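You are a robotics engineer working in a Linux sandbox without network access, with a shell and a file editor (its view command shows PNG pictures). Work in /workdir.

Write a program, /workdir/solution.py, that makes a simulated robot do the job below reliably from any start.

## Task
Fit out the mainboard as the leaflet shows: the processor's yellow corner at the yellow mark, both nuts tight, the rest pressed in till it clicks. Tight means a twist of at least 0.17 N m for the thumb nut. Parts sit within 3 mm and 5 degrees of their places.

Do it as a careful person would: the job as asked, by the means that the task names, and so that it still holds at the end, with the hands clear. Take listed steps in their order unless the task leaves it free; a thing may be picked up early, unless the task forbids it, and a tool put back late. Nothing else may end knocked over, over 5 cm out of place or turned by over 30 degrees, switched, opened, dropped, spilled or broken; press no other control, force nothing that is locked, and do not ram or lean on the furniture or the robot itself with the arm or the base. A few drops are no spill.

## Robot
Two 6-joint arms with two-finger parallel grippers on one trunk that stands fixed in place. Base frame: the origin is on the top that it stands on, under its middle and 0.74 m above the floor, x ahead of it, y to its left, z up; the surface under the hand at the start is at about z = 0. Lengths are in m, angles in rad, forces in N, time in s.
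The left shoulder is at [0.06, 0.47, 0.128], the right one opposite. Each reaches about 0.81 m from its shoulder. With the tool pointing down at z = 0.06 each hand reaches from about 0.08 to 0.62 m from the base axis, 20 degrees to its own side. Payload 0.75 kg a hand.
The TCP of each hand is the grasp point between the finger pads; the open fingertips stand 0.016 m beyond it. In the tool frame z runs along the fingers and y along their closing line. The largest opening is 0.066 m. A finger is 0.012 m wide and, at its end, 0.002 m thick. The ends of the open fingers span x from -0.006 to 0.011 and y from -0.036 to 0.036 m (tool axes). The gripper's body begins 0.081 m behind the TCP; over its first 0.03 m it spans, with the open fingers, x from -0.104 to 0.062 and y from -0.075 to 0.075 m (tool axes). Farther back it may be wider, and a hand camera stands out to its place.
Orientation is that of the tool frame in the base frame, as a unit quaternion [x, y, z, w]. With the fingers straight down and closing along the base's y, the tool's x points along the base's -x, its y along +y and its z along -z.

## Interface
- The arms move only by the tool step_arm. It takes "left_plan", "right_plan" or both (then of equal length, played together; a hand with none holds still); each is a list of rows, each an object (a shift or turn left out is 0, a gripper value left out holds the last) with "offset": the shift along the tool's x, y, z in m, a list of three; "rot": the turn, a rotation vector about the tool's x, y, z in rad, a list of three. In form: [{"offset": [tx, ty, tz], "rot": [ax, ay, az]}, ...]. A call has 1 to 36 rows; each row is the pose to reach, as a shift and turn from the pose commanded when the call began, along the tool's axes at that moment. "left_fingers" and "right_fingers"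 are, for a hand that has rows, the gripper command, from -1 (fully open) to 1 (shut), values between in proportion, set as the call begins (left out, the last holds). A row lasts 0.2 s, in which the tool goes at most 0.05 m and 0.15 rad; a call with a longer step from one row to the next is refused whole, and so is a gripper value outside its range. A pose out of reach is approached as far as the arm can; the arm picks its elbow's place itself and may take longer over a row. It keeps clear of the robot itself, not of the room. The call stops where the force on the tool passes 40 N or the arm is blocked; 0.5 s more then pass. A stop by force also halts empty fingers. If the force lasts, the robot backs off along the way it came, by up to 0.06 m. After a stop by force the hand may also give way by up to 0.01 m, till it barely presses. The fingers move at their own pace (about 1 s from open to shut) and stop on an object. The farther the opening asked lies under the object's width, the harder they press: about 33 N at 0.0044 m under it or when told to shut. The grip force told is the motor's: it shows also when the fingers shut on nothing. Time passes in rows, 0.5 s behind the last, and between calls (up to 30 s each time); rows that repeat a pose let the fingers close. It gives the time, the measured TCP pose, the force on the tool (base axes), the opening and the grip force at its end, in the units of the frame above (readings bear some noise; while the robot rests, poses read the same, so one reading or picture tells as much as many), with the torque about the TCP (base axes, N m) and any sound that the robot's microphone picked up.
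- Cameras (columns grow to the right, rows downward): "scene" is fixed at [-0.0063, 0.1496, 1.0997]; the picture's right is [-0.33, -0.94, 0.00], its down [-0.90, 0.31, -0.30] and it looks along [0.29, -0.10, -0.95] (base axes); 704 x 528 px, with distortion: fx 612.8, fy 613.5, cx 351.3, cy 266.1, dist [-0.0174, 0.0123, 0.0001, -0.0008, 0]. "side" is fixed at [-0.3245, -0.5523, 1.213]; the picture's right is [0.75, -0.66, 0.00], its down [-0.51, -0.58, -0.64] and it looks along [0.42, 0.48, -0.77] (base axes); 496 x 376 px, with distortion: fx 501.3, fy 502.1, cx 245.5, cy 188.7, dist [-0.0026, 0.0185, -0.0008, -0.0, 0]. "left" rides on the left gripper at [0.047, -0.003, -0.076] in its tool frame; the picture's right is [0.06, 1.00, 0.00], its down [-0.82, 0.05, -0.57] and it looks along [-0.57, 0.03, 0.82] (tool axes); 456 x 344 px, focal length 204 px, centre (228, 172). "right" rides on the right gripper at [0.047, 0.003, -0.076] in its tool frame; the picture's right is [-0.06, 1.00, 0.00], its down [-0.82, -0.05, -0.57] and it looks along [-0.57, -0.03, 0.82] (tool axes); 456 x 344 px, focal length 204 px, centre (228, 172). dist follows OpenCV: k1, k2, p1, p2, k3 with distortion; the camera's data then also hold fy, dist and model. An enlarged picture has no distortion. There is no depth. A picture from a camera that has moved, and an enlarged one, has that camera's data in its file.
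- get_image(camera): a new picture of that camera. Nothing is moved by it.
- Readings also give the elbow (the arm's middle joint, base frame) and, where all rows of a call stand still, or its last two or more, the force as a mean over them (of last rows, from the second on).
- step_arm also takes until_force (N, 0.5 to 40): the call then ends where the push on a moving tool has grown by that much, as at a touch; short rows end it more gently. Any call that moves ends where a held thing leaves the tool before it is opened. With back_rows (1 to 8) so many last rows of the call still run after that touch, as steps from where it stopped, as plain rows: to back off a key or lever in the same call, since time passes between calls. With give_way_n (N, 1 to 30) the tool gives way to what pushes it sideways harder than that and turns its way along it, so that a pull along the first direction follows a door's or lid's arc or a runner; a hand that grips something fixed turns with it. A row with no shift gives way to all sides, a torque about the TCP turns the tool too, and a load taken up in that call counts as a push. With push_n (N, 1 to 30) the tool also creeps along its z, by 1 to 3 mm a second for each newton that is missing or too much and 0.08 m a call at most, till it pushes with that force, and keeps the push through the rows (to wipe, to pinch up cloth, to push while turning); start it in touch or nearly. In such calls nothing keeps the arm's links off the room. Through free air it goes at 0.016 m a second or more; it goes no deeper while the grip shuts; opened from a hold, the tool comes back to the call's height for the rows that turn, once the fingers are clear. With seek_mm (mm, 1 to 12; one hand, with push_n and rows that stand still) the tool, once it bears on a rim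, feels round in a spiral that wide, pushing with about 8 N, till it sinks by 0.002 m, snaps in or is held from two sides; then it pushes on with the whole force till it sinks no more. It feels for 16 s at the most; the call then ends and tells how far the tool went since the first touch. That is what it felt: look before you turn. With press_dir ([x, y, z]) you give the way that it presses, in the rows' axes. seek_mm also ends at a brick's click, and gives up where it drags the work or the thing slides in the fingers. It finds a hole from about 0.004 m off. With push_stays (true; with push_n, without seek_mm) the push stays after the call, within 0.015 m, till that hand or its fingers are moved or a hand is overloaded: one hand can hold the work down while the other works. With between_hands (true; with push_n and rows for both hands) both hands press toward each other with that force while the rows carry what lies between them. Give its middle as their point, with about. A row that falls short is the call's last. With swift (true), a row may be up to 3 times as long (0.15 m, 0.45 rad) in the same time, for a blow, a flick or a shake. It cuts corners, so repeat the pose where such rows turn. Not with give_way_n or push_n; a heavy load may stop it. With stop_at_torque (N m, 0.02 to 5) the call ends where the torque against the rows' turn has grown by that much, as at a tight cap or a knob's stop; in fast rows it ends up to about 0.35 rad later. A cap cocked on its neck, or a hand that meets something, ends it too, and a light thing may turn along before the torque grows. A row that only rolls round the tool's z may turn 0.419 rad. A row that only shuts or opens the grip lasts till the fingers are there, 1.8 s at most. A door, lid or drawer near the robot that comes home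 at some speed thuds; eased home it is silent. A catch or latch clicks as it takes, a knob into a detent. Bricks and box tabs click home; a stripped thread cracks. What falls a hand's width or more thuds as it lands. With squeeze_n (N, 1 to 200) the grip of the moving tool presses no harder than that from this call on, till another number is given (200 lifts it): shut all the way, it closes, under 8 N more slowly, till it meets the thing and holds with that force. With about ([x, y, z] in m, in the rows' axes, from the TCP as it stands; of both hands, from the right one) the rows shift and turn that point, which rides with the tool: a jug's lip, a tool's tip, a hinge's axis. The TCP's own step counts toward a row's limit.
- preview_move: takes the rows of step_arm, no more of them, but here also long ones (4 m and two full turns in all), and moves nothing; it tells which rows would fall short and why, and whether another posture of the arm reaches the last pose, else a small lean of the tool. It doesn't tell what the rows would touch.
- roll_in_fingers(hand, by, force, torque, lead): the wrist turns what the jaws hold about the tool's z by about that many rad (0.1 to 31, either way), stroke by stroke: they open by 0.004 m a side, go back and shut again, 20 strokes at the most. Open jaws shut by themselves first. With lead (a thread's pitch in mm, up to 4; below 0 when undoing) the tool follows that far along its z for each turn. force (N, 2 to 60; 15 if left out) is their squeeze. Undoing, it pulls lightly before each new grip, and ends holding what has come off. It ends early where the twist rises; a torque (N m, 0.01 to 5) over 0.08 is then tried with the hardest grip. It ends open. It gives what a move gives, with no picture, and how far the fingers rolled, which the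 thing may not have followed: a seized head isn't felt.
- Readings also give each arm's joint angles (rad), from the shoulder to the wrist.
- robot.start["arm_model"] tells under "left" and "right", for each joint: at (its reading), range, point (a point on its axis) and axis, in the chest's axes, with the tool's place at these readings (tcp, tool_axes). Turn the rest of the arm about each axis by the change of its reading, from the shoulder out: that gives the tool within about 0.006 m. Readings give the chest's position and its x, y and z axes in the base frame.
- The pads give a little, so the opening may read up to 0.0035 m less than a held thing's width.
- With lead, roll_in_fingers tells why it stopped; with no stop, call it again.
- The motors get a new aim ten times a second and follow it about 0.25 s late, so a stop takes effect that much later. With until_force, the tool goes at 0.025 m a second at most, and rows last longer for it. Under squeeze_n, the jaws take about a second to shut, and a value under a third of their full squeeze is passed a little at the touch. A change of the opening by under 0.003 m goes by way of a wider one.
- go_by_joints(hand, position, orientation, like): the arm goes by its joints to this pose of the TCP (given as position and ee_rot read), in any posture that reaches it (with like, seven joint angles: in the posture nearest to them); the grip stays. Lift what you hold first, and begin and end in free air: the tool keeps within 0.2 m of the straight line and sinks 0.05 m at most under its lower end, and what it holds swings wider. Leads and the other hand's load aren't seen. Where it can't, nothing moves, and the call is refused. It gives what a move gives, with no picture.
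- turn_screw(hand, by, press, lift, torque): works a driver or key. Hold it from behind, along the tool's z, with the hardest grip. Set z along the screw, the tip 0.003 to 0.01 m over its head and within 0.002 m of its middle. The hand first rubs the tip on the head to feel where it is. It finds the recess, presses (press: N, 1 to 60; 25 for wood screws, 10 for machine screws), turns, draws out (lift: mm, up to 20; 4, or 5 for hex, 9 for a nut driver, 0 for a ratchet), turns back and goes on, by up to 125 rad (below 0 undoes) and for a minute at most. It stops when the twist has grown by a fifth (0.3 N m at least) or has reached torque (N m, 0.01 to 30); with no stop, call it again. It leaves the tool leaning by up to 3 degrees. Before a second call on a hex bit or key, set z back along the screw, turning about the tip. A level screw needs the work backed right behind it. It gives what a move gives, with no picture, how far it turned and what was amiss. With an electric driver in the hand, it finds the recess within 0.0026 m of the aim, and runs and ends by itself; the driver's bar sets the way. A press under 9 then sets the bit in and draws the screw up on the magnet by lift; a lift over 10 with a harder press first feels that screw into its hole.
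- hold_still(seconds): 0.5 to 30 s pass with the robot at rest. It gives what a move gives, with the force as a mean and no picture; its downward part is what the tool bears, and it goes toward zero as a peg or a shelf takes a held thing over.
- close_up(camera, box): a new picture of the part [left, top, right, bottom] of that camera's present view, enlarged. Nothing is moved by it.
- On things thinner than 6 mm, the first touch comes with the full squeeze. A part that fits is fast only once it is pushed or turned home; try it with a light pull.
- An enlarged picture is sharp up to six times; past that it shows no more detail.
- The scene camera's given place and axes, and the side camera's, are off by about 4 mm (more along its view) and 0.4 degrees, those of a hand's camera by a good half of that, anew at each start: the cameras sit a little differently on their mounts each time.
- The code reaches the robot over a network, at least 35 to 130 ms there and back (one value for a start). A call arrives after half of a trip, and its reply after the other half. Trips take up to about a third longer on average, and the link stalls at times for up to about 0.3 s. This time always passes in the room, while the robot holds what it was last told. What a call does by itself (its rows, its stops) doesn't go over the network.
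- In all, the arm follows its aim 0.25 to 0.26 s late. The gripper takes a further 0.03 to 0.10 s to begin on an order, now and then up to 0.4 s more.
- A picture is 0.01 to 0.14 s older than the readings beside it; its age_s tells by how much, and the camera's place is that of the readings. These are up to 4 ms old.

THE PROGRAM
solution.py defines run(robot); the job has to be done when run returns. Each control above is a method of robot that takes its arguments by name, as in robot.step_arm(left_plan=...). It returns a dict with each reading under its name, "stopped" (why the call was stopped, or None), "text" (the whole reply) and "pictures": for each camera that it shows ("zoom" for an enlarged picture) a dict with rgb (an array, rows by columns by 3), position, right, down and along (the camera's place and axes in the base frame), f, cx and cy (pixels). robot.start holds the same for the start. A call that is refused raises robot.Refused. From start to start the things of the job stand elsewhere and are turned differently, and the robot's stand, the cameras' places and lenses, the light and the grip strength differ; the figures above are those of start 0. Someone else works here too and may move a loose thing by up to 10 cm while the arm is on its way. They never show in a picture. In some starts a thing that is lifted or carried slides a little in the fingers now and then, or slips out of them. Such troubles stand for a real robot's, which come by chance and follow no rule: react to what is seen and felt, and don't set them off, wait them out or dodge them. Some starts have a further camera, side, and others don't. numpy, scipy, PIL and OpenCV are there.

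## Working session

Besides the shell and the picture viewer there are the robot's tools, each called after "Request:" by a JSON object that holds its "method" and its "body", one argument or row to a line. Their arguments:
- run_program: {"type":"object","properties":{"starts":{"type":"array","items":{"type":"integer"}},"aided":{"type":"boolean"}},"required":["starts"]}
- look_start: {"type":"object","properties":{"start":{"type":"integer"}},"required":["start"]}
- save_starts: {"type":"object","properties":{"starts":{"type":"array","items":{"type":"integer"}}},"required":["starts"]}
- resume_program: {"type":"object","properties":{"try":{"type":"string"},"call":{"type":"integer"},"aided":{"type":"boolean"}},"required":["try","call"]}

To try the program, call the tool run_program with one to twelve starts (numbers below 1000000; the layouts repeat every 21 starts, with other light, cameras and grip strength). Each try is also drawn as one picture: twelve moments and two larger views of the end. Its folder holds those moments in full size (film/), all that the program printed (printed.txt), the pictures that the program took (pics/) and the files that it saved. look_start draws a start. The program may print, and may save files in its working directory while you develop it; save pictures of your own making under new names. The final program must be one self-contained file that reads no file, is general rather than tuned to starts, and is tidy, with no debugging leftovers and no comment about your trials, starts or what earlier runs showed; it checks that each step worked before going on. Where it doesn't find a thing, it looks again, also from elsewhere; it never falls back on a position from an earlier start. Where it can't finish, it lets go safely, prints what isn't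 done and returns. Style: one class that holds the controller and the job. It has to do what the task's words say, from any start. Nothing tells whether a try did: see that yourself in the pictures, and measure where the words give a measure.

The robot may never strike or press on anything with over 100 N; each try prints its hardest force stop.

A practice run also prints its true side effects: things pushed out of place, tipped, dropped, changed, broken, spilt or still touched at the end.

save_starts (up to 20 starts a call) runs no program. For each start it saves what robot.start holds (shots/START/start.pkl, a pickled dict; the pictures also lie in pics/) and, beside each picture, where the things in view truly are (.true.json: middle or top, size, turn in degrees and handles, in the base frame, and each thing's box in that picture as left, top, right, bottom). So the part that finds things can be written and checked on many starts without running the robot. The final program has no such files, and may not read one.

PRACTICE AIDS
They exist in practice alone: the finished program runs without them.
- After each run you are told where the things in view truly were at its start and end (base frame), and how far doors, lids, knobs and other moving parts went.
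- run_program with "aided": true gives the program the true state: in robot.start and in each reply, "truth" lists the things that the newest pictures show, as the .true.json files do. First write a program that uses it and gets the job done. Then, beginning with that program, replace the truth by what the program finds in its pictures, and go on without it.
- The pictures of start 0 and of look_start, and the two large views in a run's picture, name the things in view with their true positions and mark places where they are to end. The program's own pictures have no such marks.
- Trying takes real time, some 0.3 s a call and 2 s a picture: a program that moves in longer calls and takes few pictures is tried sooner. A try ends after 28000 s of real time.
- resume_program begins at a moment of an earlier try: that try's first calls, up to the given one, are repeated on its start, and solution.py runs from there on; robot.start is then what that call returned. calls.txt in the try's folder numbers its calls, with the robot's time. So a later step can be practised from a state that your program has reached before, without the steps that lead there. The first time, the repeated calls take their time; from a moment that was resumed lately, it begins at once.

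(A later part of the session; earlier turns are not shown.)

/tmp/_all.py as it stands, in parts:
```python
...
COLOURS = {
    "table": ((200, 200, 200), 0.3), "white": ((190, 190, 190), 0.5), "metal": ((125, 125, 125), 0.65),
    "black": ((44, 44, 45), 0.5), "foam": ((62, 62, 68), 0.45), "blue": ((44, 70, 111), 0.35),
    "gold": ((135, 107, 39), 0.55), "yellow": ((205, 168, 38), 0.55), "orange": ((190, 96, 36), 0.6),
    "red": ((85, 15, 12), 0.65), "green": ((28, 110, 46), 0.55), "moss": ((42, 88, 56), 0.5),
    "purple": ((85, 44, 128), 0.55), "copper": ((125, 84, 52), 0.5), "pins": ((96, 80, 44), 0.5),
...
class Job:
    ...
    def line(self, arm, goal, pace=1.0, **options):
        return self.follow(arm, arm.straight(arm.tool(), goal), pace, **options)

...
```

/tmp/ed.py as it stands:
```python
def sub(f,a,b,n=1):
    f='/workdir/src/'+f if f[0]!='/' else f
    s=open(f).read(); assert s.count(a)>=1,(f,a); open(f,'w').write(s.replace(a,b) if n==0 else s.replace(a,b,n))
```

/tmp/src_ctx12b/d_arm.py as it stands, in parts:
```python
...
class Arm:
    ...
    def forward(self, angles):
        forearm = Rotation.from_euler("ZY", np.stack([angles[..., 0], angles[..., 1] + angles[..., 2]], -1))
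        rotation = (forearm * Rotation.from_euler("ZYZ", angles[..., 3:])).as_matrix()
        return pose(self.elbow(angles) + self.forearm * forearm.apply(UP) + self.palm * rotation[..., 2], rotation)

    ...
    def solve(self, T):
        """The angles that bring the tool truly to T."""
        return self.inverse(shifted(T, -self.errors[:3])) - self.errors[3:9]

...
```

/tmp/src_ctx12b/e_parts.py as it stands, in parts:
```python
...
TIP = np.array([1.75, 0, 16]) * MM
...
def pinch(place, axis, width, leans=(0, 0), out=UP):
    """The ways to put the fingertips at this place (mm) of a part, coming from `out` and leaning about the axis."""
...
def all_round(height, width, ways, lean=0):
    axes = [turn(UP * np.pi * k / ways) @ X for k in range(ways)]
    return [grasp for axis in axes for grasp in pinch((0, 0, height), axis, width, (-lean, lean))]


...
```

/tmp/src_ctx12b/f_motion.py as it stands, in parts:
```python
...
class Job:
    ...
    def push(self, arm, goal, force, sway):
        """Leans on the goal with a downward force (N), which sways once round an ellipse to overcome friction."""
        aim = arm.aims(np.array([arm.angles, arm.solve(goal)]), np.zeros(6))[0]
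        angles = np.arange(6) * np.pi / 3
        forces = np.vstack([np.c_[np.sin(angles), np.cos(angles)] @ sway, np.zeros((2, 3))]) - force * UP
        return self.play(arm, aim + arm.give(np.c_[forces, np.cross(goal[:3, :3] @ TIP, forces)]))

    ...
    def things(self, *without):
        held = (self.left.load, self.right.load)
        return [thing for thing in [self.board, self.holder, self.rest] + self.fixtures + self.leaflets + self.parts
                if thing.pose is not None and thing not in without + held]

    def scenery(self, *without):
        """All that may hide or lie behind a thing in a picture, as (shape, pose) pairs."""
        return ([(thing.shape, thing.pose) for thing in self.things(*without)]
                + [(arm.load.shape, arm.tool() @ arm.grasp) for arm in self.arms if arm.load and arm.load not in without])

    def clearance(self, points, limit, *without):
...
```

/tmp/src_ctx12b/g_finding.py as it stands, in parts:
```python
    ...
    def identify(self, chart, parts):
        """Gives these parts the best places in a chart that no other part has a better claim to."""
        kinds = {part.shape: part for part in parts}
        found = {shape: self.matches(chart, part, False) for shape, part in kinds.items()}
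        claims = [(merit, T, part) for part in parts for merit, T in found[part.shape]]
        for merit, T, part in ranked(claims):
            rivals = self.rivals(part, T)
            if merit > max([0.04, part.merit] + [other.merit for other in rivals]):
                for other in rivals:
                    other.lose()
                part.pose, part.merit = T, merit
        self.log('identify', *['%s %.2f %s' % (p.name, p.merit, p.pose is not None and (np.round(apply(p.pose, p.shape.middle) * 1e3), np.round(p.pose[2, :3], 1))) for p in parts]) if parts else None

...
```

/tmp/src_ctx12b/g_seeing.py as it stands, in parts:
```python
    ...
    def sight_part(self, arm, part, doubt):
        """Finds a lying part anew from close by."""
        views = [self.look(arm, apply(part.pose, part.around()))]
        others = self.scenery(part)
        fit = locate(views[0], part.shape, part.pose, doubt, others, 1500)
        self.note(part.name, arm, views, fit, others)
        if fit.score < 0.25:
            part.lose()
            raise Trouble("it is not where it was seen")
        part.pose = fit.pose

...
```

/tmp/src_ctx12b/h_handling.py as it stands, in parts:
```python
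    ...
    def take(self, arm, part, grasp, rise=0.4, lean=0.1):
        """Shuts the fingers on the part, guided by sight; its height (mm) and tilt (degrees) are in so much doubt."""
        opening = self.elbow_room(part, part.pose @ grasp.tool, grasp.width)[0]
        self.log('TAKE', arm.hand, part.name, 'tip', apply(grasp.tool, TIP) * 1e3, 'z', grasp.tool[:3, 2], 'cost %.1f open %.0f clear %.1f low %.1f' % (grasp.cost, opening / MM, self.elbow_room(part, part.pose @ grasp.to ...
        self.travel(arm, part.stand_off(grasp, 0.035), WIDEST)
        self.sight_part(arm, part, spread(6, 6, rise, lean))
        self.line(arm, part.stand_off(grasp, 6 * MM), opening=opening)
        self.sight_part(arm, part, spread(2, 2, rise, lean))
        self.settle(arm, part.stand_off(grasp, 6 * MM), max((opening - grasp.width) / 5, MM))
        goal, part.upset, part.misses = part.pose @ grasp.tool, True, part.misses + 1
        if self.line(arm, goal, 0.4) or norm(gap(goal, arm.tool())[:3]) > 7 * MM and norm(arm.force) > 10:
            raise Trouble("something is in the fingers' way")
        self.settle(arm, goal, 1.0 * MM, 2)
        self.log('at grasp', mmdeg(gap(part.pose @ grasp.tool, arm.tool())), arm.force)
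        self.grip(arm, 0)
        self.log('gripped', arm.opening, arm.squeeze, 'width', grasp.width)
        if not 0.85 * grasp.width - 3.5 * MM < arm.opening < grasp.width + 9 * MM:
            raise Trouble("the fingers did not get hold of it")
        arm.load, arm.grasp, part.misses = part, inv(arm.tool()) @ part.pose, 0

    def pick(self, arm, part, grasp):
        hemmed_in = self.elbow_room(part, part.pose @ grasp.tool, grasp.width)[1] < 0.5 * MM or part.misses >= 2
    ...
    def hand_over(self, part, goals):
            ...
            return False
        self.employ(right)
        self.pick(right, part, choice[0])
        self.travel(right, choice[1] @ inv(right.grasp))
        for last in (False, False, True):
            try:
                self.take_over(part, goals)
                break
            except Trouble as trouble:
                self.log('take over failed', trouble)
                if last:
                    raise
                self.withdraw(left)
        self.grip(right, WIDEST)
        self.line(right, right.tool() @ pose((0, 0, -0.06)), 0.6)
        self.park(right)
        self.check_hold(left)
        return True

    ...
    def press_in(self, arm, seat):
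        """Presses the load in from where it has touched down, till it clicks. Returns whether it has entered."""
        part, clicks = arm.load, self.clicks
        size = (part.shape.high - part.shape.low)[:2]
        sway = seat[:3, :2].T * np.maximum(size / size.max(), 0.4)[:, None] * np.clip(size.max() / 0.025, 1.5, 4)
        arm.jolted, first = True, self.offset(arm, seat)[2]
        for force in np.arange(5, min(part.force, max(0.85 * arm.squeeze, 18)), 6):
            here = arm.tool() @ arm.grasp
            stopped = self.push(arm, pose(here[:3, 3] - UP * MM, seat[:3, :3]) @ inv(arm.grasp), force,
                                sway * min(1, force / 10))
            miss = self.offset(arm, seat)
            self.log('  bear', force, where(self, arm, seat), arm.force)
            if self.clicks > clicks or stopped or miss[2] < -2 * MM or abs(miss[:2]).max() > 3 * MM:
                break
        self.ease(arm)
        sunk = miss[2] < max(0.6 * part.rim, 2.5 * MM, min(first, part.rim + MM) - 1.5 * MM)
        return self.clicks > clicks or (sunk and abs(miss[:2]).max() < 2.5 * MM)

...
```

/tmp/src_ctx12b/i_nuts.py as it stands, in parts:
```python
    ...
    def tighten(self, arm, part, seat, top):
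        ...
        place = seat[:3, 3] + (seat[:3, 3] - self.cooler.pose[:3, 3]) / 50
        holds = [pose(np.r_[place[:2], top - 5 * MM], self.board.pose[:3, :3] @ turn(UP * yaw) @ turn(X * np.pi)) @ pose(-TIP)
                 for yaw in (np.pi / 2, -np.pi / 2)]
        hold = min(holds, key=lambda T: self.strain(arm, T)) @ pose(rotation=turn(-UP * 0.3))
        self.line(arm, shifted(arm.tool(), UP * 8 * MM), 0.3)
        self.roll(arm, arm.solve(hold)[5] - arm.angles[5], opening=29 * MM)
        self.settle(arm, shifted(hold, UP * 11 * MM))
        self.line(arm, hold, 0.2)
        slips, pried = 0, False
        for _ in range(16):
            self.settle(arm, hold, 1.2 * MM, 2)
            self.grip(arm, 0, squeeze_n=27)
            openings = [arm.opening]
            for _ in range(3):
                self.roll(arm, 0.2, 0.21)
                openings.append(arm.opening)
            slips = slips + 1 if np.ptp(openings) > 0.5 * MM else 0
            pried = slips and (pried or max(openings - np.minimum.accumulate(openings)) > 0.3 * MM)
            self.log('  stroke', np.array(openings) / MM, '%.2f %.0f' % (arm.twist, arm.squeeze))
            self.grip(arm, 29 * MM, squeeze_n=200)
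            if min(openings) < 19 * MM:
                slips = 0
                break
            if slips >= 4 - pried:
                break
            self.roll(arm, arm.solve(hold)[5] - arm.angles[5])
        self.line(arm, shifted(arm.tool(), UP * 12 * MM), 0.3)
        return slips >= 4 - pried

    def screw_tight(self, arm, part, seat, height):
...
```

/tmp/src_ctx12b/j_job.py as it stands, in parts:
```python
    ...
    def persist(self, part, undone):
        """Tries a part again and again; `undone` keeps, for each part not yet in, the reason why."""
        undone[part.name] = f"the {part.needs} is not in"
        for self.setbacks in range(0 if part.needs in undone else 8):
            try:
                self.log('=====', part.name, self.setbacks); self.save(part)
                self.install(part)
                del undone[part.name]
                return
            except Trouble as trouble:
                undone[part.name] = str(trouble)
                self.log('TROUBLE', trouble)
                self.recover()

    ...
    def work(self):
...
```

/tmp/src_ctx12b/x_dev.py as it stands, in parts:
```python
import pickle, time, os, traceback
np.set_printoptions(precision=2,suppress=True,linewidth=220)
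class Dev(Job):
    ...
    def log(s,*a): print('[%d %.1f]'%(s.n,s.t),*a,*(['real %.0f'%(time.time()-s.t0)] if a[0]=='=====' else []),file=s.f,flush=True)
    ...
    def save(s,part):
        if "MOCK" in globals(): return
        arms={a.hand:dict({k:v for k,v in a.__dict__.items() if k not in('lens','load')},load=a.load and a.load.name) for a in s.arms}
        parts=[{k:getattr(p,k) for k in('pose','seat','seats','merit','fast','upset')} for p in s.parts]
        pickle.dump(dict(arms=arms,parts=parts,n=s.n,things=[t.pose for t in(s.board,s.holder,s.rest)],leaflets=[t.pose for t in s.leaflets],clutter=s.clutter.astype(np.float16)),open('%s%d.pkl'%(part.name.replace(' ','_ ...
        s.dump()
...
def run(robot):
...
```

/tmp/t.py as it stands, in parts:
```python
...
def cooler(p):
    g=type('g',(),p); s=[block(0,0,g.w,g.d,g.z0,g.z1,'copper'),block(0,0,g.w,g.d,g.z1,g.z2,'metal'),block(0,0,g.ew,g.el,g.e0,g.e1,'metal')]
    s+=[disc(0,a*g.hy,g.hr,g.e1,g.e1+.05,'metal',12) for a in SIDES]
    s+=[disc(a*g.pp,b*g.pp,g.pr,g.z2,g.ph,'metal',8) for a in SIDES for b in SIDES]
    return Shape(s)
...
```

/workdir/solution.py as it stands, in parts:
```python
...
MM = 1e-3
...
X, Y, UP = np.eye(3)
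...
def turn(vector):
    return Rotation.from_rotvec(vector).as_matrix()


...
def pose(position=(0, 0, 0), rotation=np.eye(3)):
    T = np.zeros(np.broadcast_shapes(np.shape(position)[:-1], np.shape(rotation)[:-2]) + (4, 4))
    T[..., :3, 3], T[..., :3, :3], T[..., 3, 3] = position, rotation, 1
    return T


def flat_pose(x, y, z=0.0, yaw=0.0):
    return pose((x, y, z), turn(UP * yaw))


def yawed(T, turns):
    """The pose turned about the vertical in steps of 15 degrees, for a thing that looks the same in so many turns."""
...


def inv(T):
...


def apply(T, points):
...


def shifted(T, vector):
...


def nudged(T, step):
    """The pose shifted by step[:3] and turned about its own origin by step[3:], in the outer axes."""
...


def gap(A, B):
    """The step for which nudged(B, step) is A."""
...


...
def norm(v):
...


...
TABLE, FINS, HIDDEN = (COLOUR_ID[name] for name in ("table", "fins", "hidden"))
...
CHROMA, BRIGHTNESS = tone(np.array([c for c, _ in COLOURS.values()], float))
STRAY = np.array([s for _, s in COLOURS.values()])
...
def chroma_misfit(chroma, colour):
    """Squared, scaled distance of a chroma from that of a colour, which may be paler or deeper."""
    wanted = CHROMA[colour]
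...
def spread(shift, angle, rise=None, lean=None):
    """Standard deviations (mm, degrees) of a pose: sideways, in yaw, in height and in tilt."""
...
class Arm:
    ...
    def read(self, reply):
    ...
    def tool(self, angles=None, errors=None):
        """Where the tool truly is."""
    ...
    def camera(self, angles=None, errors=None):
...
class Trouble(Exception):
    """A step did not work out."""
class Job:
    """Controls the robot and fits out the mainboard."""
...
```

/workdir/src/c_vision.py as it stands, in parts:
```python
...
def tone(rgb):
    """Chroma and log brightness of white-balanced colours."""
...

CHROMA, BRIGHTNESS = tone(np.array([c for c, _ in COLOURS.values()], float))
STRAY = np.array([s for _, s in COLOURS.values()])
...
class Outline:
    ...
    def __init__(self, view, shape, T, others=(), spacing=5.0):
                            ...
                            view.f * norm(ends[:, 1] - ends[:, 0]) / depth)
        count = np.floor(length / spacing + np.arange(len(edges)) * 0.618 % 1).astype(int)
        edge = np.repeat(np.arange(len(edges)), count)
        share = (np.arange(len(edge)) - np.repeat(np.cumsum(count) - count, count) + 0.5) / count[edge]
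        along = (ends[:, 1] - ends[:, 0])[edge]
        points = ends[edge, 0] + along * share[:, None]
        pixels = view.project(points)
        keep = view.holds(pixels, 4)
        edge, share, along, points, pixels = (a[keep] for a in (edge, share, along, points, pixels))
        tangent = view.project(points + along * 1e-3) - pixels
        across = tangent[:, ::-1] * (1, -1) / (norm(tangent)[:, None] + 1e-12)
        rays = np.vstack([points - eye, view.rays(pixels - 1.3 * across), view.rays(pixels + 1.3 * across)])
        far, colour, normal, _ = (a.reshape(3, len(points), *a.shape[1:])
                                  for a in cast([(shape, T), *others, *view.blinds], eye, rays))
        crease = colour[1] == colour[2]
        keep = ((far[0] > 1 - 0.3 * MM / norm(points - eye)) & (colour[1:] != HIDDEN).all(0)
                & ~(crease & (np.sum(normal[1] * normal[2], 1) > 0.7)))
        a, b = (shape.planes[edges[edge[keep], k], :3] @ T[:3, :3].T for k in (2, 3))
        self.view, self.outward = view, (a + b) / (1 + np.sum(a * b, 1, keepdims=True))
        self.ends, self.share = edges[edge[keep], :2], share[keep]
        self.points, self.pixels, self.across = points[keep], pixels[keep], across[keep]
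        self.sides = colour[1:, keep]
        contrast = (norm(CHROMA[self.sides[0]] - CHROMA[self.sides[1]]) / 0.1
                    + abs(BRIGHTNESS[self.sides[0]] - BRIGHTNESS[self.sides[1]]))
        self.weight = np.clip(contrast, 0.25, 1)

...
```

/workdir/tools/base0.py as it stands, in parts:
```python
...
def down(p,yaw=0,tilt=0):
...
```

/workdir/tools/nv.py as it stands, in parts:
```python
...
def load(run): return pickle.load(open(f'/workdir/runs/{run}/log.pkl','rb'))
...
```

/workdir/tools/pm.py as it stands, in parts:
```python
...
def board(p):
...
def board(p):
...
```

```bash
cd /workdir && cp -r src /tmp/src_ctx13a && cat > /tmp/e1.py <<'EOF'
exec(open('/tmp/ed.py').read())
sub('g_seeing.py','''        if fit.score < 0.25:
            raise Trouble("it is not seen between the fingers")''','''        if fit.score < 0.18:
            raise Trouble("it is not seen between the fingers")''')
sub('h_handling.py','''        arm.load, arm.grasp, part.misses = part, inv(arm.tool()) @ part.pose, 0
''','''        arm.load, arm.grasp, part.misses = part, inv(arm.tool()) @ part.pose, 0
        arm.jolted = arm.jolted or part.flat
''')
sub('j_job.py',"self.log('=====', part.name, self.setbacks); self.save(part)","self.log('=====', part.name, self.setbacks)\n                self.save(part)")
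sub('g_finding.py',"for p in parts]) if parts else None","for p in parts])")
sub('h_handling.py','''            except Trouble as trouble:
                self.log('take over failed', trouble)
''','''            except Trouble:
                self.log('take over failed', sys.exc_info()[1])
''')
sub('j_job.py','''            except Trouble as trouble:
                self.log('recover', trouble)
''','''            except Trouble:
                self.log('recover', sys.exc_info()[1])
''')
sub('x_dev.py','import pickle, time,','import sys, pickle, time,')
EOF
python3 /tmp/e1.py
cat > tools/build.py <<'EOF'
"""build.py [dev file ...]: concatenates src/[a-w]_*.py (+ dev files) into solution.py; with no file: the final program"""
import glob, re, sys
def source(): return ''.join(open(f).read() for f in sorted(glob.glob('/workdir/src/[a-w]_*.py')))
def final():
    lines=[l for l in source().splitlines(True) if not re.match(r'\s*self\.(log|note|keep|save)\(',l)]
    return '"""Fits out a mainboard as its leaflet shows.\n\nThings are found by fitting models of their edges and colours to the pictures. The errors of each arm are learnt from\nsightings of the board, so that every part can be picked up, lined up, put in and checked by the hand\'s camera.\n"""\n'+''.join(lines)+'\n\ndef run(robot):\n    Job(robot).work()\n'
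if __name__=='__main__':
    text=source()+''.join('\n'+open(f).read() for f in sys.argv[1:]) if sys.argv[1:] else final()
    compile(text,'solution.py','exec'); open('/workdir/solution.py','w').write(text); print(len(text.splitlines()),'lines')
EOF
python3 tools/build.py && awk 'length>120 {print FILENAME": "FNR": "length}' solution.py | wc -l; for f in src/[a-w]_*.py; do grep -vE '^\s*self\.(log|note|keep|save)\(' $f | awk -v f=$f 'length>120 {print f": "$0}'; done; python3 -c "import pyflakes" ; python3 -c "import pycodestyle"; cat /tmp/sum.sh
```

```text
2003 lines
21
src/c_whole.py:         self.suits = [coarse(np.float32(np.exp(-0.5 * (chroma_misfit(chroma, c) + ((bright - BRIGHTNESS[c]) / STRAY[c]) ** 2))
src/d_arm.py:         return self.solve(nudged(start, np.linspace(0, step, 2 + int(norm(step[:3]) / 0.01 + norm(step[3:]) / 0.05))[1:]))
src/d_arm.py:         return wrench @ gap(self.forward(self.angles + 1e-6 * np.eye(6)), self.forward(self.angles)).T / 1e-6 / self.STIFFNESS
src/e_parts.py:         return self.pose @ shifted(grasp.tool, out * ((self.shape.corners - apply(grasp.tool, TIP)) @ out + distance).max())
src/e_parts.py:     return [grasp._replace(cost=grasp.cost + 1.3 * (depth - deep)) for x in places for side in SIDES for deep in {depth, 1.6}
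src/e_parts.py:         Part("processor", PROCESSOR, (-22, 22, 23, 0), 1, pinch((0, 0, 2.8), Y, 30, (-6, 6)), all_round(2.8, 30, 2, 12), 2.7),
src/e_parts.py:         Part("heat sink", SINK, (37, -69, 20.2, 0), 2, sink, all_round(8, 27.9, 2, 180), 1.6, 22, pinch((0, 0, 17), Y, 16)),
src/f_motion.py:         """A clear way to the goal: straight up, over in an arch and straight down. At worst, the way up is taken on trust."""
src/f_motion.py:                 + [(arm.load.shape, arm.tool() @ arm.grasp) for arm in self.arms if arm.load and arm.load not in without])
src/f_motion.py:         """Whether the hand and its load keep the margin from everything, or at least come no closer than at the ends."""
src/g_finding.py:         if thing.pose is not None and norm(apply(fit.pose, thing.shape.corners) - apply(thing.pose, thing.shape.corners)).max() < 6 * MM:
src/g_finding.py:                     spread(4, 6, 4, 8) if fallen or T[2, 2] < 0.9 else spread(4, 6, 0.4, 0.1)) for likeness, T in guesses]
src/g_finding.py:         """A part's pose on the table, moved towards the eye till it rests on the board or the holder, if it is over one."""
src/h_handling.py:         """Takes a flat part by one end with the right hand and gives it to the left. Returns whether that can be done."""
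src/h_handling.py:         rooms = [self.distance(spot[None] + UP * 5 * MM, 0.08, part) - 0.05 * norm(spot - (0.25, 0.2, 0)) for spot in spots]
src/h_handling.py:         places = [shifted(T, spot) for spot in spots[np.argsort(rooms)[-12:]] for face in faces for T in yawed(face, 1)[::3]]
src/h_handling.py:         """Moves a flat part to between the arms, or turns any other towards upright. Returns whether that can be done."""
src/h_handling.py:             stopped = self.push(arm, pose(np.r_[start[:2, 3], arm.tool()[2, 3] - MM], goal[:3, :3]), force, np.zeros((2, 3)))
src/i_nuts.py:         The nut has flats, so the opening changes as they slip; at this squeeze that takes well over the twist asked for.
src/i_nuts.py:         holds = [pose(np.r_[place[:2], top - 5 * MM], self.board.pose[:3, :3] @ turn(UP * yaw) @ turn(X * np.pi)) @ pose(-TIP)
src/j_job.py:                 part.seats = [self.cooler.seat @ flat_pose(*miss[:2], 36.5 * MM, miss[5]) @ T for T in yawed(np.eye(4), 1)[::6]]
cd /workdir; for i in "$@"; do OMP_NUM_THREADS=1 python3 tools/mock.py $i 2>&1 | tr '\n' ';' | cut -c1-600; echo;  grep -E "TROU|Error|recover|File" /tmp/mock$i/log.txt | sed 's/\[[^]]*\]//' | uniq -c | head -6 | cut -c1-200; doneTraceback (most recent call last):
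  File "<string>", line 1, in <module>
    import pyflakes
ModuleNotFoundError: No module named 'pyflakes'
Traceback (most recent call last):
  File "<string>", line 1, in <module>
    import pycodestyle
ModuleNotFoundError: No module named 'pycodestyle'
```

```bash
cd /workdir && cat > /tmp/e2.py <<'EOF'
exec(open('/tmp/ed.py').read())
sub('h_handling.py','''        arm.jolted = arm.jolted or part.flat
''','')
sub('h_handling.py','''        part, clicks = arm.load, self.clicks
        spots = ''','''        part, clicks = arm.load, self.clicks
        arm.jolted = arm.jolted or part.flat
        spots = ''')
sub('c_whole.py','''        self.suits = [coarse(np.float32(np.exp(-0.5 * (chroma_misfit(chroma, c) + ((bright - BRIGHTNESS[c]) / STRAY[c]) ** 2))
                                        * (1 - plain) * seen)) for c in range(HIDDEN)]
''','''        misfits = (chroma_misfit(chroma, c) + ((bright - BRIGHTNESS[c]) / STRAY[c]) ** 2 for c in range(HIDDEN))
        self.suits = [coarse(np.float32(np.exp(-0.5 * misfit) * (1 - plain) * seen)) for misfit in misfits]
''')
sub('d_arm.py','''        return self.solve(nudged(start, np.linspace(0, step, 2 + int(norm(step[:3]) / 0.01 + norm(step[3:]) / 0.05))[1:]))
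''','''        count = 2 + int(norm(step[:3]) / 0.01 + norm(step[3:]) / 0.05)
        return self.solve(nudged(start, np.linspace(0, step, count)[1:]))
''')
sub('d_arm.py','''        return wrench @ gap(self.forward(self.angles + 1e-6 * np.eye(6)), self.forward(self.angles)).T / 1e-6 / self.STIFFNESS
''','''        jacobian = gap(self.forward(self.angles + 1e-6 * np.eye(6)), self.forward(self.angles)).T / 1e-6
        return wrench @ jacobian / self.STIFFNESS
''')
sub('e_parts.py','''        return self.pose @ shifted(grasp.tool, out * ((self.shape.corners - apply(grasp.tool, TIP)) @ out + distance).max())
''','''        top = ((self.shape.corners - apply(grasp.tool, TIP)) @ out).max()
        return self.pose @ shifted(grasp.tool, out * (top + distance))
''')
sub('e_parts.py','''    return [grasp._replace(cost=grasp.cost + 1.3 * (depth - deep)) for x in places for side in SIDES for deep in {depth, 1.6}
''','''    return [grasp._replace(cost=grasp.cost + 1.3 * (depth - deep))
            for x in places for side in SIDES for deep in {depth, 1.6}
''')
sub('e_parts.py','''(-6, 6)), all_round(2.8, 30, 2, 12), 2.7),''','''(-6, 6)),
             all_round(2.8, 30, 2, 12), 2.7),''')
sub('e_parts.py','''all_round(8, 27.9, 2, 180), 1.6, 22, pinch((0, 0, 17), Y, 16)),''','''all_round(8, 27.9, 2, 180), 1.6, 22,
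             pinch((0, 0, 17), Y, 16)),''')
sub('f_motion.py','''"""A clear way to the goal: straight up, over in an arch and straight down. At worst, the way up is taken on trust."""''','''"""A clear way to the goal: straight up, over in an arch and down. At worst, the way up is taken on trust."""''')
sub('f_motion.py','''        return ([(thing.shape, thing.pose) for thing in self.things(*without)]
                + [(arm.load.shape, arm.tool() @ arm.grasp) for arm in self.arms if arm.load and arm.load not in without])
''','''        held = [(arm.load.shape, arm.tool() @ arm.grasp) for arm in self.arms if arm.load and arm.load not in without]
        return [(thing.shape, thing.pose) for thing in self.things(*without)] + held
''')
sub('f_motion.py','''"""Whether the hand and its load keep the margin from everything, or at least come no closer than at the ends."""''','''"""Whether the hand and its load keep the margin from everything, or come no closer than at the ends."""''')
sub('g_finding.py','''        if thing.pose is not None and norm(apply(fit.pose, thing.shape.corners) - apply(thing.pose, thing.shape.corners)).max() < 6 * MM:
''','''        corners = thing.shape.corners
        if thing.pose is not None and norm(apply(fit.pose, corners) - apply(thing.pose, corners)).max() < 6 * MM:
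''')
sub('g_finding.py','''spread(4, 6, 0.4, 0.1)) for likeness, T in guesses]''','''spread(4, 6, 0.4, 0.1))
                   for likeness, T in guesses]''')
sub('g_finding.py','''"""A part's pose on the table, moved towards the eye till it rests on the board or the holder, if it is over one."""''','''"""A part's pose on the table; over the board or the holder, it is moved towards the eye to rest on that."""''')
sub('h_handling.py','''"""Takes a flat part by one end with the right hand and gives it to the left. Returns whether that can be done."""''','''"""Takes a flat part by one end with the right hand and gives it to the left, if that can be done."""''')
sub('h_handling.py','''0.05 * norm(spot - (0.25, 0.2, 0)) for spot in spots]
        places = [shifted(T, spot) for spot in spots[np.argsort(rooms)[-12:]] for face in faces for T in yawed(face, 1)[::3]]
''','''0.05 * norm(spot - (0.25, 0.2, 0))
                 for spot in spots]
        places = [shifted(T, spot) for spot in spots[np.argsort(rooms)[-12:]]
                  for face in faces for T in yawed(face, 1)[::3]]
''')
sub('h_handling.py','''"""Moves a flat part to between the arms, or turns any other towards upright. Returns whether that can be done."""''','''"""Moves a flat part to between the arms, or turns any other towards upright, if that can be done."""''')
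sub('h_handling.py','''            stopped = self.push(arm, pose(np.r_[start[:2, 3], arm.tool()[2, 3] - MM], goal[:3, :3]), force, np.zeros((2, 3)))
''','''            under = pose(np.r_[start[:2, 3], arm.tool()[2, 3] - MM], goal[:3, :3])
            stopped = self.push(arm, under, force, np.zeros((2, 3)))
''')
sub('i_nuts.py','''The nut has flats, so the opening changes as they slip; at this squeeze that takes well over the twist asked for.''','''The nut has flats, so the opening changes as they slip; at this squeeze that takes more twist than is asked for.''')
sub('i_nuts.py','''        holds = [pose(np.r_[place[:2], top - 5 * MM], self.board.pose[:3, :3] @ turn(UP * yaw) @ turn(X * np.pi)) @ pose(-TIP)
                 for yaw in (np.pi / 2, -np.pi / 2)]
''','''        holds = [pose(np.r_[place[:2], top - 5 * MM], self.board.pose[:3, :3] @ turn(UP * yaw) @ turn(X * np.pi))
                 @ pose(-TIP) for yaw in (np.pi / 2, -np.pi / 2)]
''')
sub('j_job.py','''                part.seats = [self.cooler.seat @ flat_pose(*miss[:2], 36.5 * MM, miss[5]) @ T for T in yawed(np.eye(4), 1)[::6]]
''','''                top = self.cooler.seat @ flat_pose(*miss[:2], 36.5 * MM, miss[5])
                part.seats = [top @ T for T in yawed(np.eye(4), 1)[::6]]
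''')
sub('g_finding.py','''        self.log('identify', *[''','''        self.log('identify', *[''')
EOF
python3 /tmp/e2.py && python3 tools/build.py && awk 'length>120' solution.py | wc -l
cat > /tmp/lint.py <<'EOF'
import ast, builtins, symtable, re
src=open('/workdir/solution.py').read(); tree=ast.parse(src)
top=symtable.symtable(src,'s','exec'); G={s.get_name() for s in top.get_symbols() if s.is_assigned() or s.is_imported() or s.is_namespace()}
used=set()
def walk(t):
    for s in t.get_symbols():
        if s.is_referenced() and (s.is_global() or t is top):
            used.add(s.get_name())
            if s.get_name() not in G and not hasattr(builtins,s.get_name()): print('undefined',t.get_name(),s.get_name())
    for c in t.get_children(): walk(c)
walk(top)
print('unused globals',G-used)
for f in ast.walk(tree):
    if isinstance(f,ast.FunctionDef):
        st={n.id for n in ast.walk(f) if isinstance(n,ast.Name) and isinstance(n.ctx,ast.Store)}|{a.arg for a in f.args.args}|{h.name for h in ast.walk(f) if isinstance(h,ast.ExceptHandler) and h.name}
        ld={n.id for n in ast.walk(f) if isinstance(n,ast.Name) and isinstance(n.ctx,ast.Load)}
        if st-ld-{'_','self'}: print('unused local',f.name,st-ld-{'_','self'})
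A=lambda c:{n.attr for n in ast.walk(tree) if isinstance(n,ast.Attribute) and isinstance(n.ctx,c)}
meth={m.name for c in ast.walk(tree) if isinstance(c,ast.ClassDef) for m in c.body if isinstance(m,ast.FunctionDef)}
print('unused attrs',(A(ast.Store)|meth)-A(ast.Load))
selfs={n.attr for n in ast.walk(tree) if isinstance(n,ast.Attribute) and isinstance(n.value,ast.Name) and n.value.id=='self' and isinstance(n.ctx,ast.Load)}
print('unknown self attrs',selfs-A(ast.Store)-meth)
print('colours unused',[c for c in re.findall(r'"(\w+)": \(\(',src) if len(re.findall(r'["/]%s["/]'%c,src))<2])
EOF
python3 /tmp/lint.py; cat tools/mock.py | head -60
```

```text
2015 lines
0
unused globals {'run', '_'}
unused local tighten {'part'}
unused attrs {'share', 'twist', 'ends'}
unknown self attrs {'SAG', 'BLEED', 'NOISE', 'STIFFNESS', 'SWELL', 'CELL', 'PLAY', 'DOUBT', 'LEVEL'}
colours unused []
"""mock.py start... : runs solution.py against a kinematic stand-in (oracle vision, no physics); for logic and planning only"""
import sys, os, pickle, time, glob, json, numpy as np
sys.path.insert(0,'/workdir/tools'); from lay import layout
src=open('/workdir/solution.py').read(); G={'__name__':'sol'}; exec(compile(src,'/workdir/solution.py','exec'),G); globals().update({k:v for k,v in G.items() if k!='__name__'})
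SH={'processor':PROCESSOR,'processor cooler':COOLER,'thumb nut':NUT,'beeper':BEEPER,'cooler fan':FAN,'memory module':MEMORY,'network card':NETWORK_CARD,'sound card':SOUND_CARD,'chip heat sink':SINK,'boot stick':STICK,'mainboard test rig':BOARD,'card holder':HOLDER}
def tpose(t):
    R=turn(UP*(t['yaw']+90*('memory' in t['name']))*DEG)@turn([t['tilt']*DEG,0,0]); return pose(np.array(t['centre'])-R@[0,0,t['size'][2]/2],R)
KIT=kit()
class Mock:
    class Refused(Exception): pass
    def __init__(s,i):
        s.start=pickle.load(open(f'/workdir/shots/{i}/start.pkl','rb')); s.start['truth']=layout(i); s.t=0; s.n=0
        s.arm={h:Arm(h,s.start) for h in('left','right')}; s.T={h:a.forward(a.angles) for h,a in s.arm.items()}; s.open={h:.066 for h in s.arm}; s.held={h:None for h in s.arm}
        s.cmd={h:a.forward(a.angles-np.array([0,.014,.01,0,0,0])) for h,a in s.arm.items()}
        s.things=[[SH[t['name']],tpose(t),t['name']] for t in s.start['truth'] if t['name'] in SH]
        s.board=[x for x in s.things if x[0] is BOARD][0]; s.board[1][2,3]=0
    def reply(s,text='',stopped=None):
        r={'time':s.t,'stopped':stopped,'text':text}
        for h,T in s.T.items():
            r.update({h+'_position':list(T[:3,3]),h+'_ee_rot':list(Rotation.from_matrix(T[:3,:3]).as_quat()),h+'_opening':s.open[h],h+'_grip_force':30*bool(s.held[h]),h+'_force':[0,0,0],h+'_torque':[0,0,0],h+'_joint angles':[0]*7})
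        return r
    def put(s,h,T):
        s.T[h]=T
        if s.held[h]: s.held[h][0][1]=T@s.held[h][1]
    def fingers(s,h,o):
        T=s.T[h]
        if s.held[h]:
            if o>s.open[h]: s.held[h]=None; s.open[h]=o
            return
        for x in s.things:
            if x[0] in(BOARD,HOLDER): continue
            L=inv(x[1])@T; w=0
            for dz in np.arange(.015,.006,-.001):
              for sg in(1,-1):
                far,_=x[0].cast(apply(L,[.002+(dz*1e3%3-1)*.001,sg*s.open[h]/2,dz]),np.array([L[:3,:3]@[0,-sg,0]]))
                if far[0]<s.open[h]: w=max(w,2*(s.open[h]/2-far[0]))
            if w>o: s.open[h]=w; s.held[h]=(x,inv(T)@x[1]); return
        s.open[h]=o
    def step_arm(s,**k):
        text=''; stopped=None
        for h in s.arm:
            rows=k.get(h+'_plan')
            if not rows: continue
            if not 1<=len(rows)<=36: raise s.Refused('rows')
            if h+'_fingers' in k: s.fingers(h,.033*(1-k[h+'_fingers']))
            T0=s.cmd[h]; prev=T0; m=3 if k.get('swift') else 1
            for row in rows:
                A=pose(k.get('about',(0,0,0))); T=T0@A@pose(row.get('offset',(0,0,0)),turn(row.get('rot',(0,0,0))))@inv(A); g=gap(inv(prev)@T,np.eye(4))
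                if norm(g[:3])>.05*m or (norm(g[3:])>.15*m and not(norm(g[3:5])<1e-3 and abs(g[5])<.419)): raise s.Refused('long step %s'%g)
                a=s.arm[h]; q=a.inverse(T)
                if (q<a.low).any() or (q>a.high).any() or norm(gap(a.forward(q),T))>1e-3: text='out of reach %s'%q; break
                s.cmd[h]=T; s.put(h,a.forward(np.clip(a.inverse(s.T[h]),q+np.array([0,.014,.01,0,0,0])-a.PLAY,q+np.array([0,.014,.01,0,0,0])+a.PLAY))); prev=T; s.t+=.2
            text+=s.push(h)
            if 'until_force' in k: stopped='touch'
        s.t+=.6; return s.reply(text,stopped)
    def push(s,h):
        if s.held[h]:
            P=s.held[h][0][1]
            for p in KIT:
                S=s.board[1]@p.seats[0]
```

```bash
cd /workdir && ls runs/042_start54 | head -40; grep -h stroke runs/042_start5*/log.txt | head -60; head -5 runs/042_start54/calls.txt; cat runs/042_start54/printed.txt | head
```

```text
beeper0.pkl
boot_stick0.pkl
calls.txt
cooler0.pkl
fan0.pkl
fan1.pkl
film
film.png
first_memory_module0.pkl
first_nut0.pkl
heat_sink0.pkl
log.pkl
log.txt
network_card0.pkl
network_card1.pkl
pics
printed.txt
processor0.pkl
second_memory_module0.pkl
second_nut0.pkl
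solution.py
sound_card0.pkl
start.pkl
[224 379.7]   stroke [22.7 22.7 22.7 22.7] 0.34 26
[232 388.4]   stroke [22.7 22.  21.5 21.6] 0.49 26
[238 395.1]   stroke [22.7 22.9 22.  21.6] 0.56 26
[245 402.8]   stroke [22.7 23.  21.8 21.5] 0.42 26
[251 409.7]   stroke [22.7 23.  21.8 21.5] 0.39 26
[351 574.6]   stroke [21.5 21.5 21.5 21.5] 0.23 26
[359 583.2]   stroke [22.6 22.6 22.6 22.6] 0.25 26
[367 592.1]   stroke [22.9 22.9 22.9 22.9] 0.43 26
[373 599.0]   stroke [22.1 21.5 21.5 21.5] 0.69 26
[380 606.7]   stroke [22.6 22.6 23.  22.5] 0.12 26
[387 614.5]   stroke [21.5 21.6 22.7 23. ] 0.45 26
[234 383.9]   stroke [22.4 22.4 22.4 22.4] 0.39 26
[240 390.6]   stroke [22.8 22.4 21.6 22. ] 0.38 22
[248 399.4]   stroke [22.8 22.8 22.  22. ] 0.36 23
[255 407.9]   stroke [22.8 22.8 22.  22. ] 0.34 23
[351 564.1]   stroke [22.4 22.4 22.4 22.4] 0.08 25
[358 572.5]   stroke [21.2 21.2 21.2 21.2] 0.09 24
[364 579.7]   stroke [22.4 22.4 22.4 22.4] 0.15 26
[371 588.0]   stroke [22.8 22.8 22.4 21.6] 0.21 21
[377 595.2]   stroke [22.4 22.8 22.8 21.6] 0.09 24
[383 601.9]   stroke [21.6 22.  22.4 20.8] 0.26 24
[208 346.1]   stroke [22.7 22.7 22.7 22.7] 0.12 26
[216 355.0]   stroke [21.3 21.3 21.3 21.3] 0.09 25
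[224 363.9]   stroke [22.5 22.4 22.4 22.4] 0.07 26
[230 370.8]   stroke [23. 23. 23. 23.] 0.09 25
[237 378.5]   stroke [22.5 22.5 22.5 22.1] 0.04 24
[244 386.6]   stroke [21.6 21.6 21.6 21.6] 0.32 24
[251 395.0]   stroke [22.7 23.  22.5 21.6] 0.27 21
[257 401.9]   stroke [22.5 23.  22.5 21.6] 0.17 23
[264 409.6]   stroke [22.4 23.  22.7 21.6] 0.08 24
[356 558.8]   stroke [22.5 21.6 21.4 21.4] 0.28 22
[364 568.3]   stroke [22.5 22.8 23.  21.8] 0.04 23
[371 576.3]   stroke [21.8 22.3 22.1 21. ] 0.29 23
[223 394.8]   stroke [22.6 22.6 22.6 22.6] 0.08 27
[230 402.6]   stroke [22.8 22.8 22.8 22.8] 0.07 27
[236 409.7]   stroke [21.8 21.6 21.4 21.4] 0.13 27
[242 416.6]   stroke [22.4 22.4 22.4 23. ] 0.28 27
[249 424.4]   stroke [22.6 21.6 21.6 22.6] 0.36 27
[255 431.1]   stroke [22.8 22.4 21.6 22.6] 0.32 27
[344 582.5]   stroke [21.4 21.4 21.4 21.4] 0.06 27
[351 590.4]   stroke [22.6 22.6 22.6 22.6] 0.19 27
[359 599.4]   stroke [22.8 22.6 21.6 21.4] 0.63 27
[367 608.3]   stroke [22.6 22.8 22.8 21.6] 0.05 27
[375 617.1]   stroke [21.6 22.  22.8 21.6] 0.17 28
1 3.5 s step_arm
2 4.2 s go_by_joints
3 7.8 s step_arm
4 8.6 s go_by_joints
5 8.7 s close_up
The mainboard is fitted out.
```

```bash
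cd /workdir && cat > /tmp/e3.py <<'EOF'
exec(open('/tmp/ed.py').read())
sub('c_vision.py','''        self.ends, self.share = edges[edge[keep], :2], share[keep]
''','')
sub('c_vision.py','''        edge, share, along, points, pixels = (a[keep] for a in (edge, share, along, points, pixels))''','''        edge, along, points, pixels = (a[keep] for a in (edge, along, points, pixels))''')
sub('i_nuts.py','''        slips, pried = 0, False
''','''        slips, pried, twist = 0, False, 0
''')
sub('i_nuts.py','''                openings.append(arm.opening)
''','''                openings.append(arm.opening)
                twist = max(twist, arm.twist)
''')
sub('i_nuts.py','''        self.line(arm, shifted(arm.tool(), UP * 12 * MM), 0.3)
        return slips''','''        self.line(arm, shifted(arm.tool(), UP * 12 * MM), 0.3)
        print(f"The {part.name} took a twist of up to {twist:.2f} N m.")
        return slips''')
sub('j_job.py','''                del undone[part.name]
''','''                del undone[part.name]
                print(f"The {part.name} is in.")
''')
sub('j_job.py','''                self.log('TROUBLE', trouble)
''','''                print(f"Setback with the {part.name}: {trouble}.")
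                self.log('TROUBLE', trouble)
''')
sub('c_vision.py','CHROMA, BRIGHTNESS = tone(np.array([c for c, _ in COLOURS.values()], float))','CHROMA, BRIGHTNESS = tone(np.array([c for c, _ in COLOURS.values()], float))')
EOF
python3 /tmp/e3.py && python3 tools/build.py && python3 /tmp/lint.py; grep -n "\.ends\|\.share" tools/*.py | head; sed -n 60,140p tools/mock.py
```

```text
2018 lines
unused globals {'run', '_'}
unused attrs set()
unknown self attrs {'LEVEL', 'BLEED', 'STIFFNESS', 'SAG', 'CELL', 'NOISE', 'PLAY', 'SWELL', 'DOUBT'}
colours unused []
tools/err.py:8:        k=[k for k in names if n['what'].endswith(k)]
tools/nv.py:10:        if what.endswith(p.name): return p.shape
tools/pm.py:47:                dP=D[:,o.ends[:,0]]*(1-o.share)[:,None]+D[:,o.ends[:,1]]*o.share[:,None]
                S=s.board[1]@p.seats[0]
                if p.shape is s.held[h][0][0] and norm((S-P)[:2,3])<.009 and P[2,3]<S[2,3]+1e-4:
                    s.put(h,shifted(s.T[h],(S-P)[:3,3])); return 'heard: snap' if p.force else ''
        return ''
    def go_by_joints(s,hand,position,orientation,like): s.cmd[hand]=pose(position,Rotation.from_quat(orientation).as_matrix()); return s.reply()
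    def hold_still(s,seconds): s.t+=seconds; return s.reply()
    def roll_in_fingers(s,hand,**k): s.t+=5; s.held[hand]=None; s.open[hand]=.032; return s.reply('the twist rose')
    def pic(s,camera):
        p=dict(s.start['pictures'][camera])
        if camera in s.arm: C=s.T[camera]@s.arm[camera].mount; p.update(position=C[:3,3],right=C[:3,0],down=C[:3,1],along=C[:3,2])
        return p
    def get_image(s,camera): return {'pictures':{camera:s.pic(camera)}}
    def close_up(s,camera,box): return {'text':'','pictures':{'zoom':s.pic(camera)}}
def play(i):
    m=Mock(i)
    class Oracle:
        def __init__(s,views,shape,guess,spread,others=(),tries=0):
            c=[x[1] for x in m.things if x[0] is shape and norm((x[1]-guess)[:3,3])<.03]; s.pose=guess; s.score=.8*bool(c); s.count=99; s.state=np.zeros(spread.shape[1]); s.covariance=np.diag([.2*MM]*3+[.2*DEG]*3)**2
            if c:
                T=min(c,key=lambda T:norm((T-guess)[:3,3])); n={NUT:12,BEEPER:12,FAN:4,SINK:2,COOLER:2,STICK:2}.get(shape,1)
                s.pose=min((T@flat_pose(0,0,0,2*np.pi*k/n) for k in range(n)),key=lambda T:norm(gap(T,guess)[3:]))
    def find(s,p):
        if not s.confirm(p): p.lose(); s.survey([p]); assert s.confirm(p)
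    G['Job'].find=find
    def survey(s,wanted):
        s.park(s.right); s.park(s.left); s.place_board(m.board[1]); s.log('SURVEY'); s.overview=1
        if s.holder.pose is None: s.holder.pose=[x[1] for x in m.things if x[0] is STICK][0]@pose((-.046,-.03,-.005)); s.leaflets=[Thing(LEAFLET,flat_pose(.62,.18))]
        for p in wanted:
            c=[x[1] for x in m.things if x[0] is p.shape and not any(q.pose is not None and norm((q.pose-x[1])[:3,3])<.004 for q in s.parts)]
            if c: p.pose,p.merit=c[0],1
    def tighten(s,arm,part,seat,top): return True
    def spin_down(s,arm,seat):
        for x in m.things:
            if x[0] is NUT and norm((x[1]-seat)[:2,3])<.004: x[1][2,3]=.034
        return .049
    G['Job'].survey=survey; G['Job'].tighten=tighten; G['Job'].spin_down=spin_down; G['hue_match']=lambda *a:1
    if os.environ.get('UPSET'):
        rs=np.random.RandomState(i)
        for x in m.things:
            if x[0] in(COOLER,NUT,BEEPER,FAN,SINK,STICK,MEMORY) and rs.rand()<.6:
                while True:
                    T=flat_pose(rs.uniform(.12,.45),rs.uniform(0,.45),0,rs.uniform(0,6.3))@x[0].resting([Y,-Y,X,UP][rs.randint(2 if x[0] in(MEMORY,STICK) else 4) if x[0] not in(FAN,COOLER) else [2,3][rs.randint(2)]])
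                    if norm(T[:2,3]-(.06,.47))>.2 and all(y is x or y[0].distance(apply(inv(y[1]),apply(T,x[0].skin(8))*(1,1,0)+UP*.005),.025)>=.025 for y in m.things) and norm(T[:2,3]-[y[1] for y in m.things if y[0] is STICK][0][:2,3]-(0,.04))>.13: break
                x[1]=T; print('upset',x[2],np.round(T[2,:3]),np.round(T[:2,3],2))
    G['Fit']=Oracle; G['MOCK']=m; os.makedirs(f'/tmp/mock{i}',exist_ok=True); os.chdir(f'/tmp/mock{i}'); t=time.time(); G['run'](m)
    print('mock',i,'sim %.0f s, cpu %.0f s'%(m.t,time.time()-t)); return m
if __name__=='__main__':
    for i in sys.argv[1:]: play(int(i))
```

```bash
cd /workdir && python3 tools/build.py src/x_dev.py && ls shots | tr '\n' ' '; (bash /tmp/sum.sh 4 > /tmp/m4.txt 2>&1 &) ; bash /tmp/sum.sh 7; sleep 5; cat /tmp/m4.txt; python3 tools/build.py
```

```text
2091 lines
0 1 10 11 12 13 14 15 16 17 18 19 2 3 4 5 6 7 8 9 The processor is in.;The cooler is in.;The first nut is in.;The second nut is in.;The beeper is in.;The fan is in.;The first memory module is in.;The second memory module is in.;The network card is in.;The sound card is in.;The heat sink is in.;The boot stick is in.;The mainboard is fitted out.;mock 7 sim 638 s, cpu 21 s;

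The processor is in.;The cooler is in.;The first nut is in.;The second nut is in.;The beeper is in.;The fan is in.;The first memory module is in.;The second memory module is in.;The sound card is in.;The network card is in.;The heat sink is in.;Setback with the boot stick: it does not go in.;The boot stick is in.;The mainboard is fitted out.;mock 4 sim 701 s, cpu 24 s;

      1  TROUBLE it does not go in
2018 lines
```

```bash
cd /workdir && cp solution.py /tmp/final_v1.py
```

```text
(no output)
```

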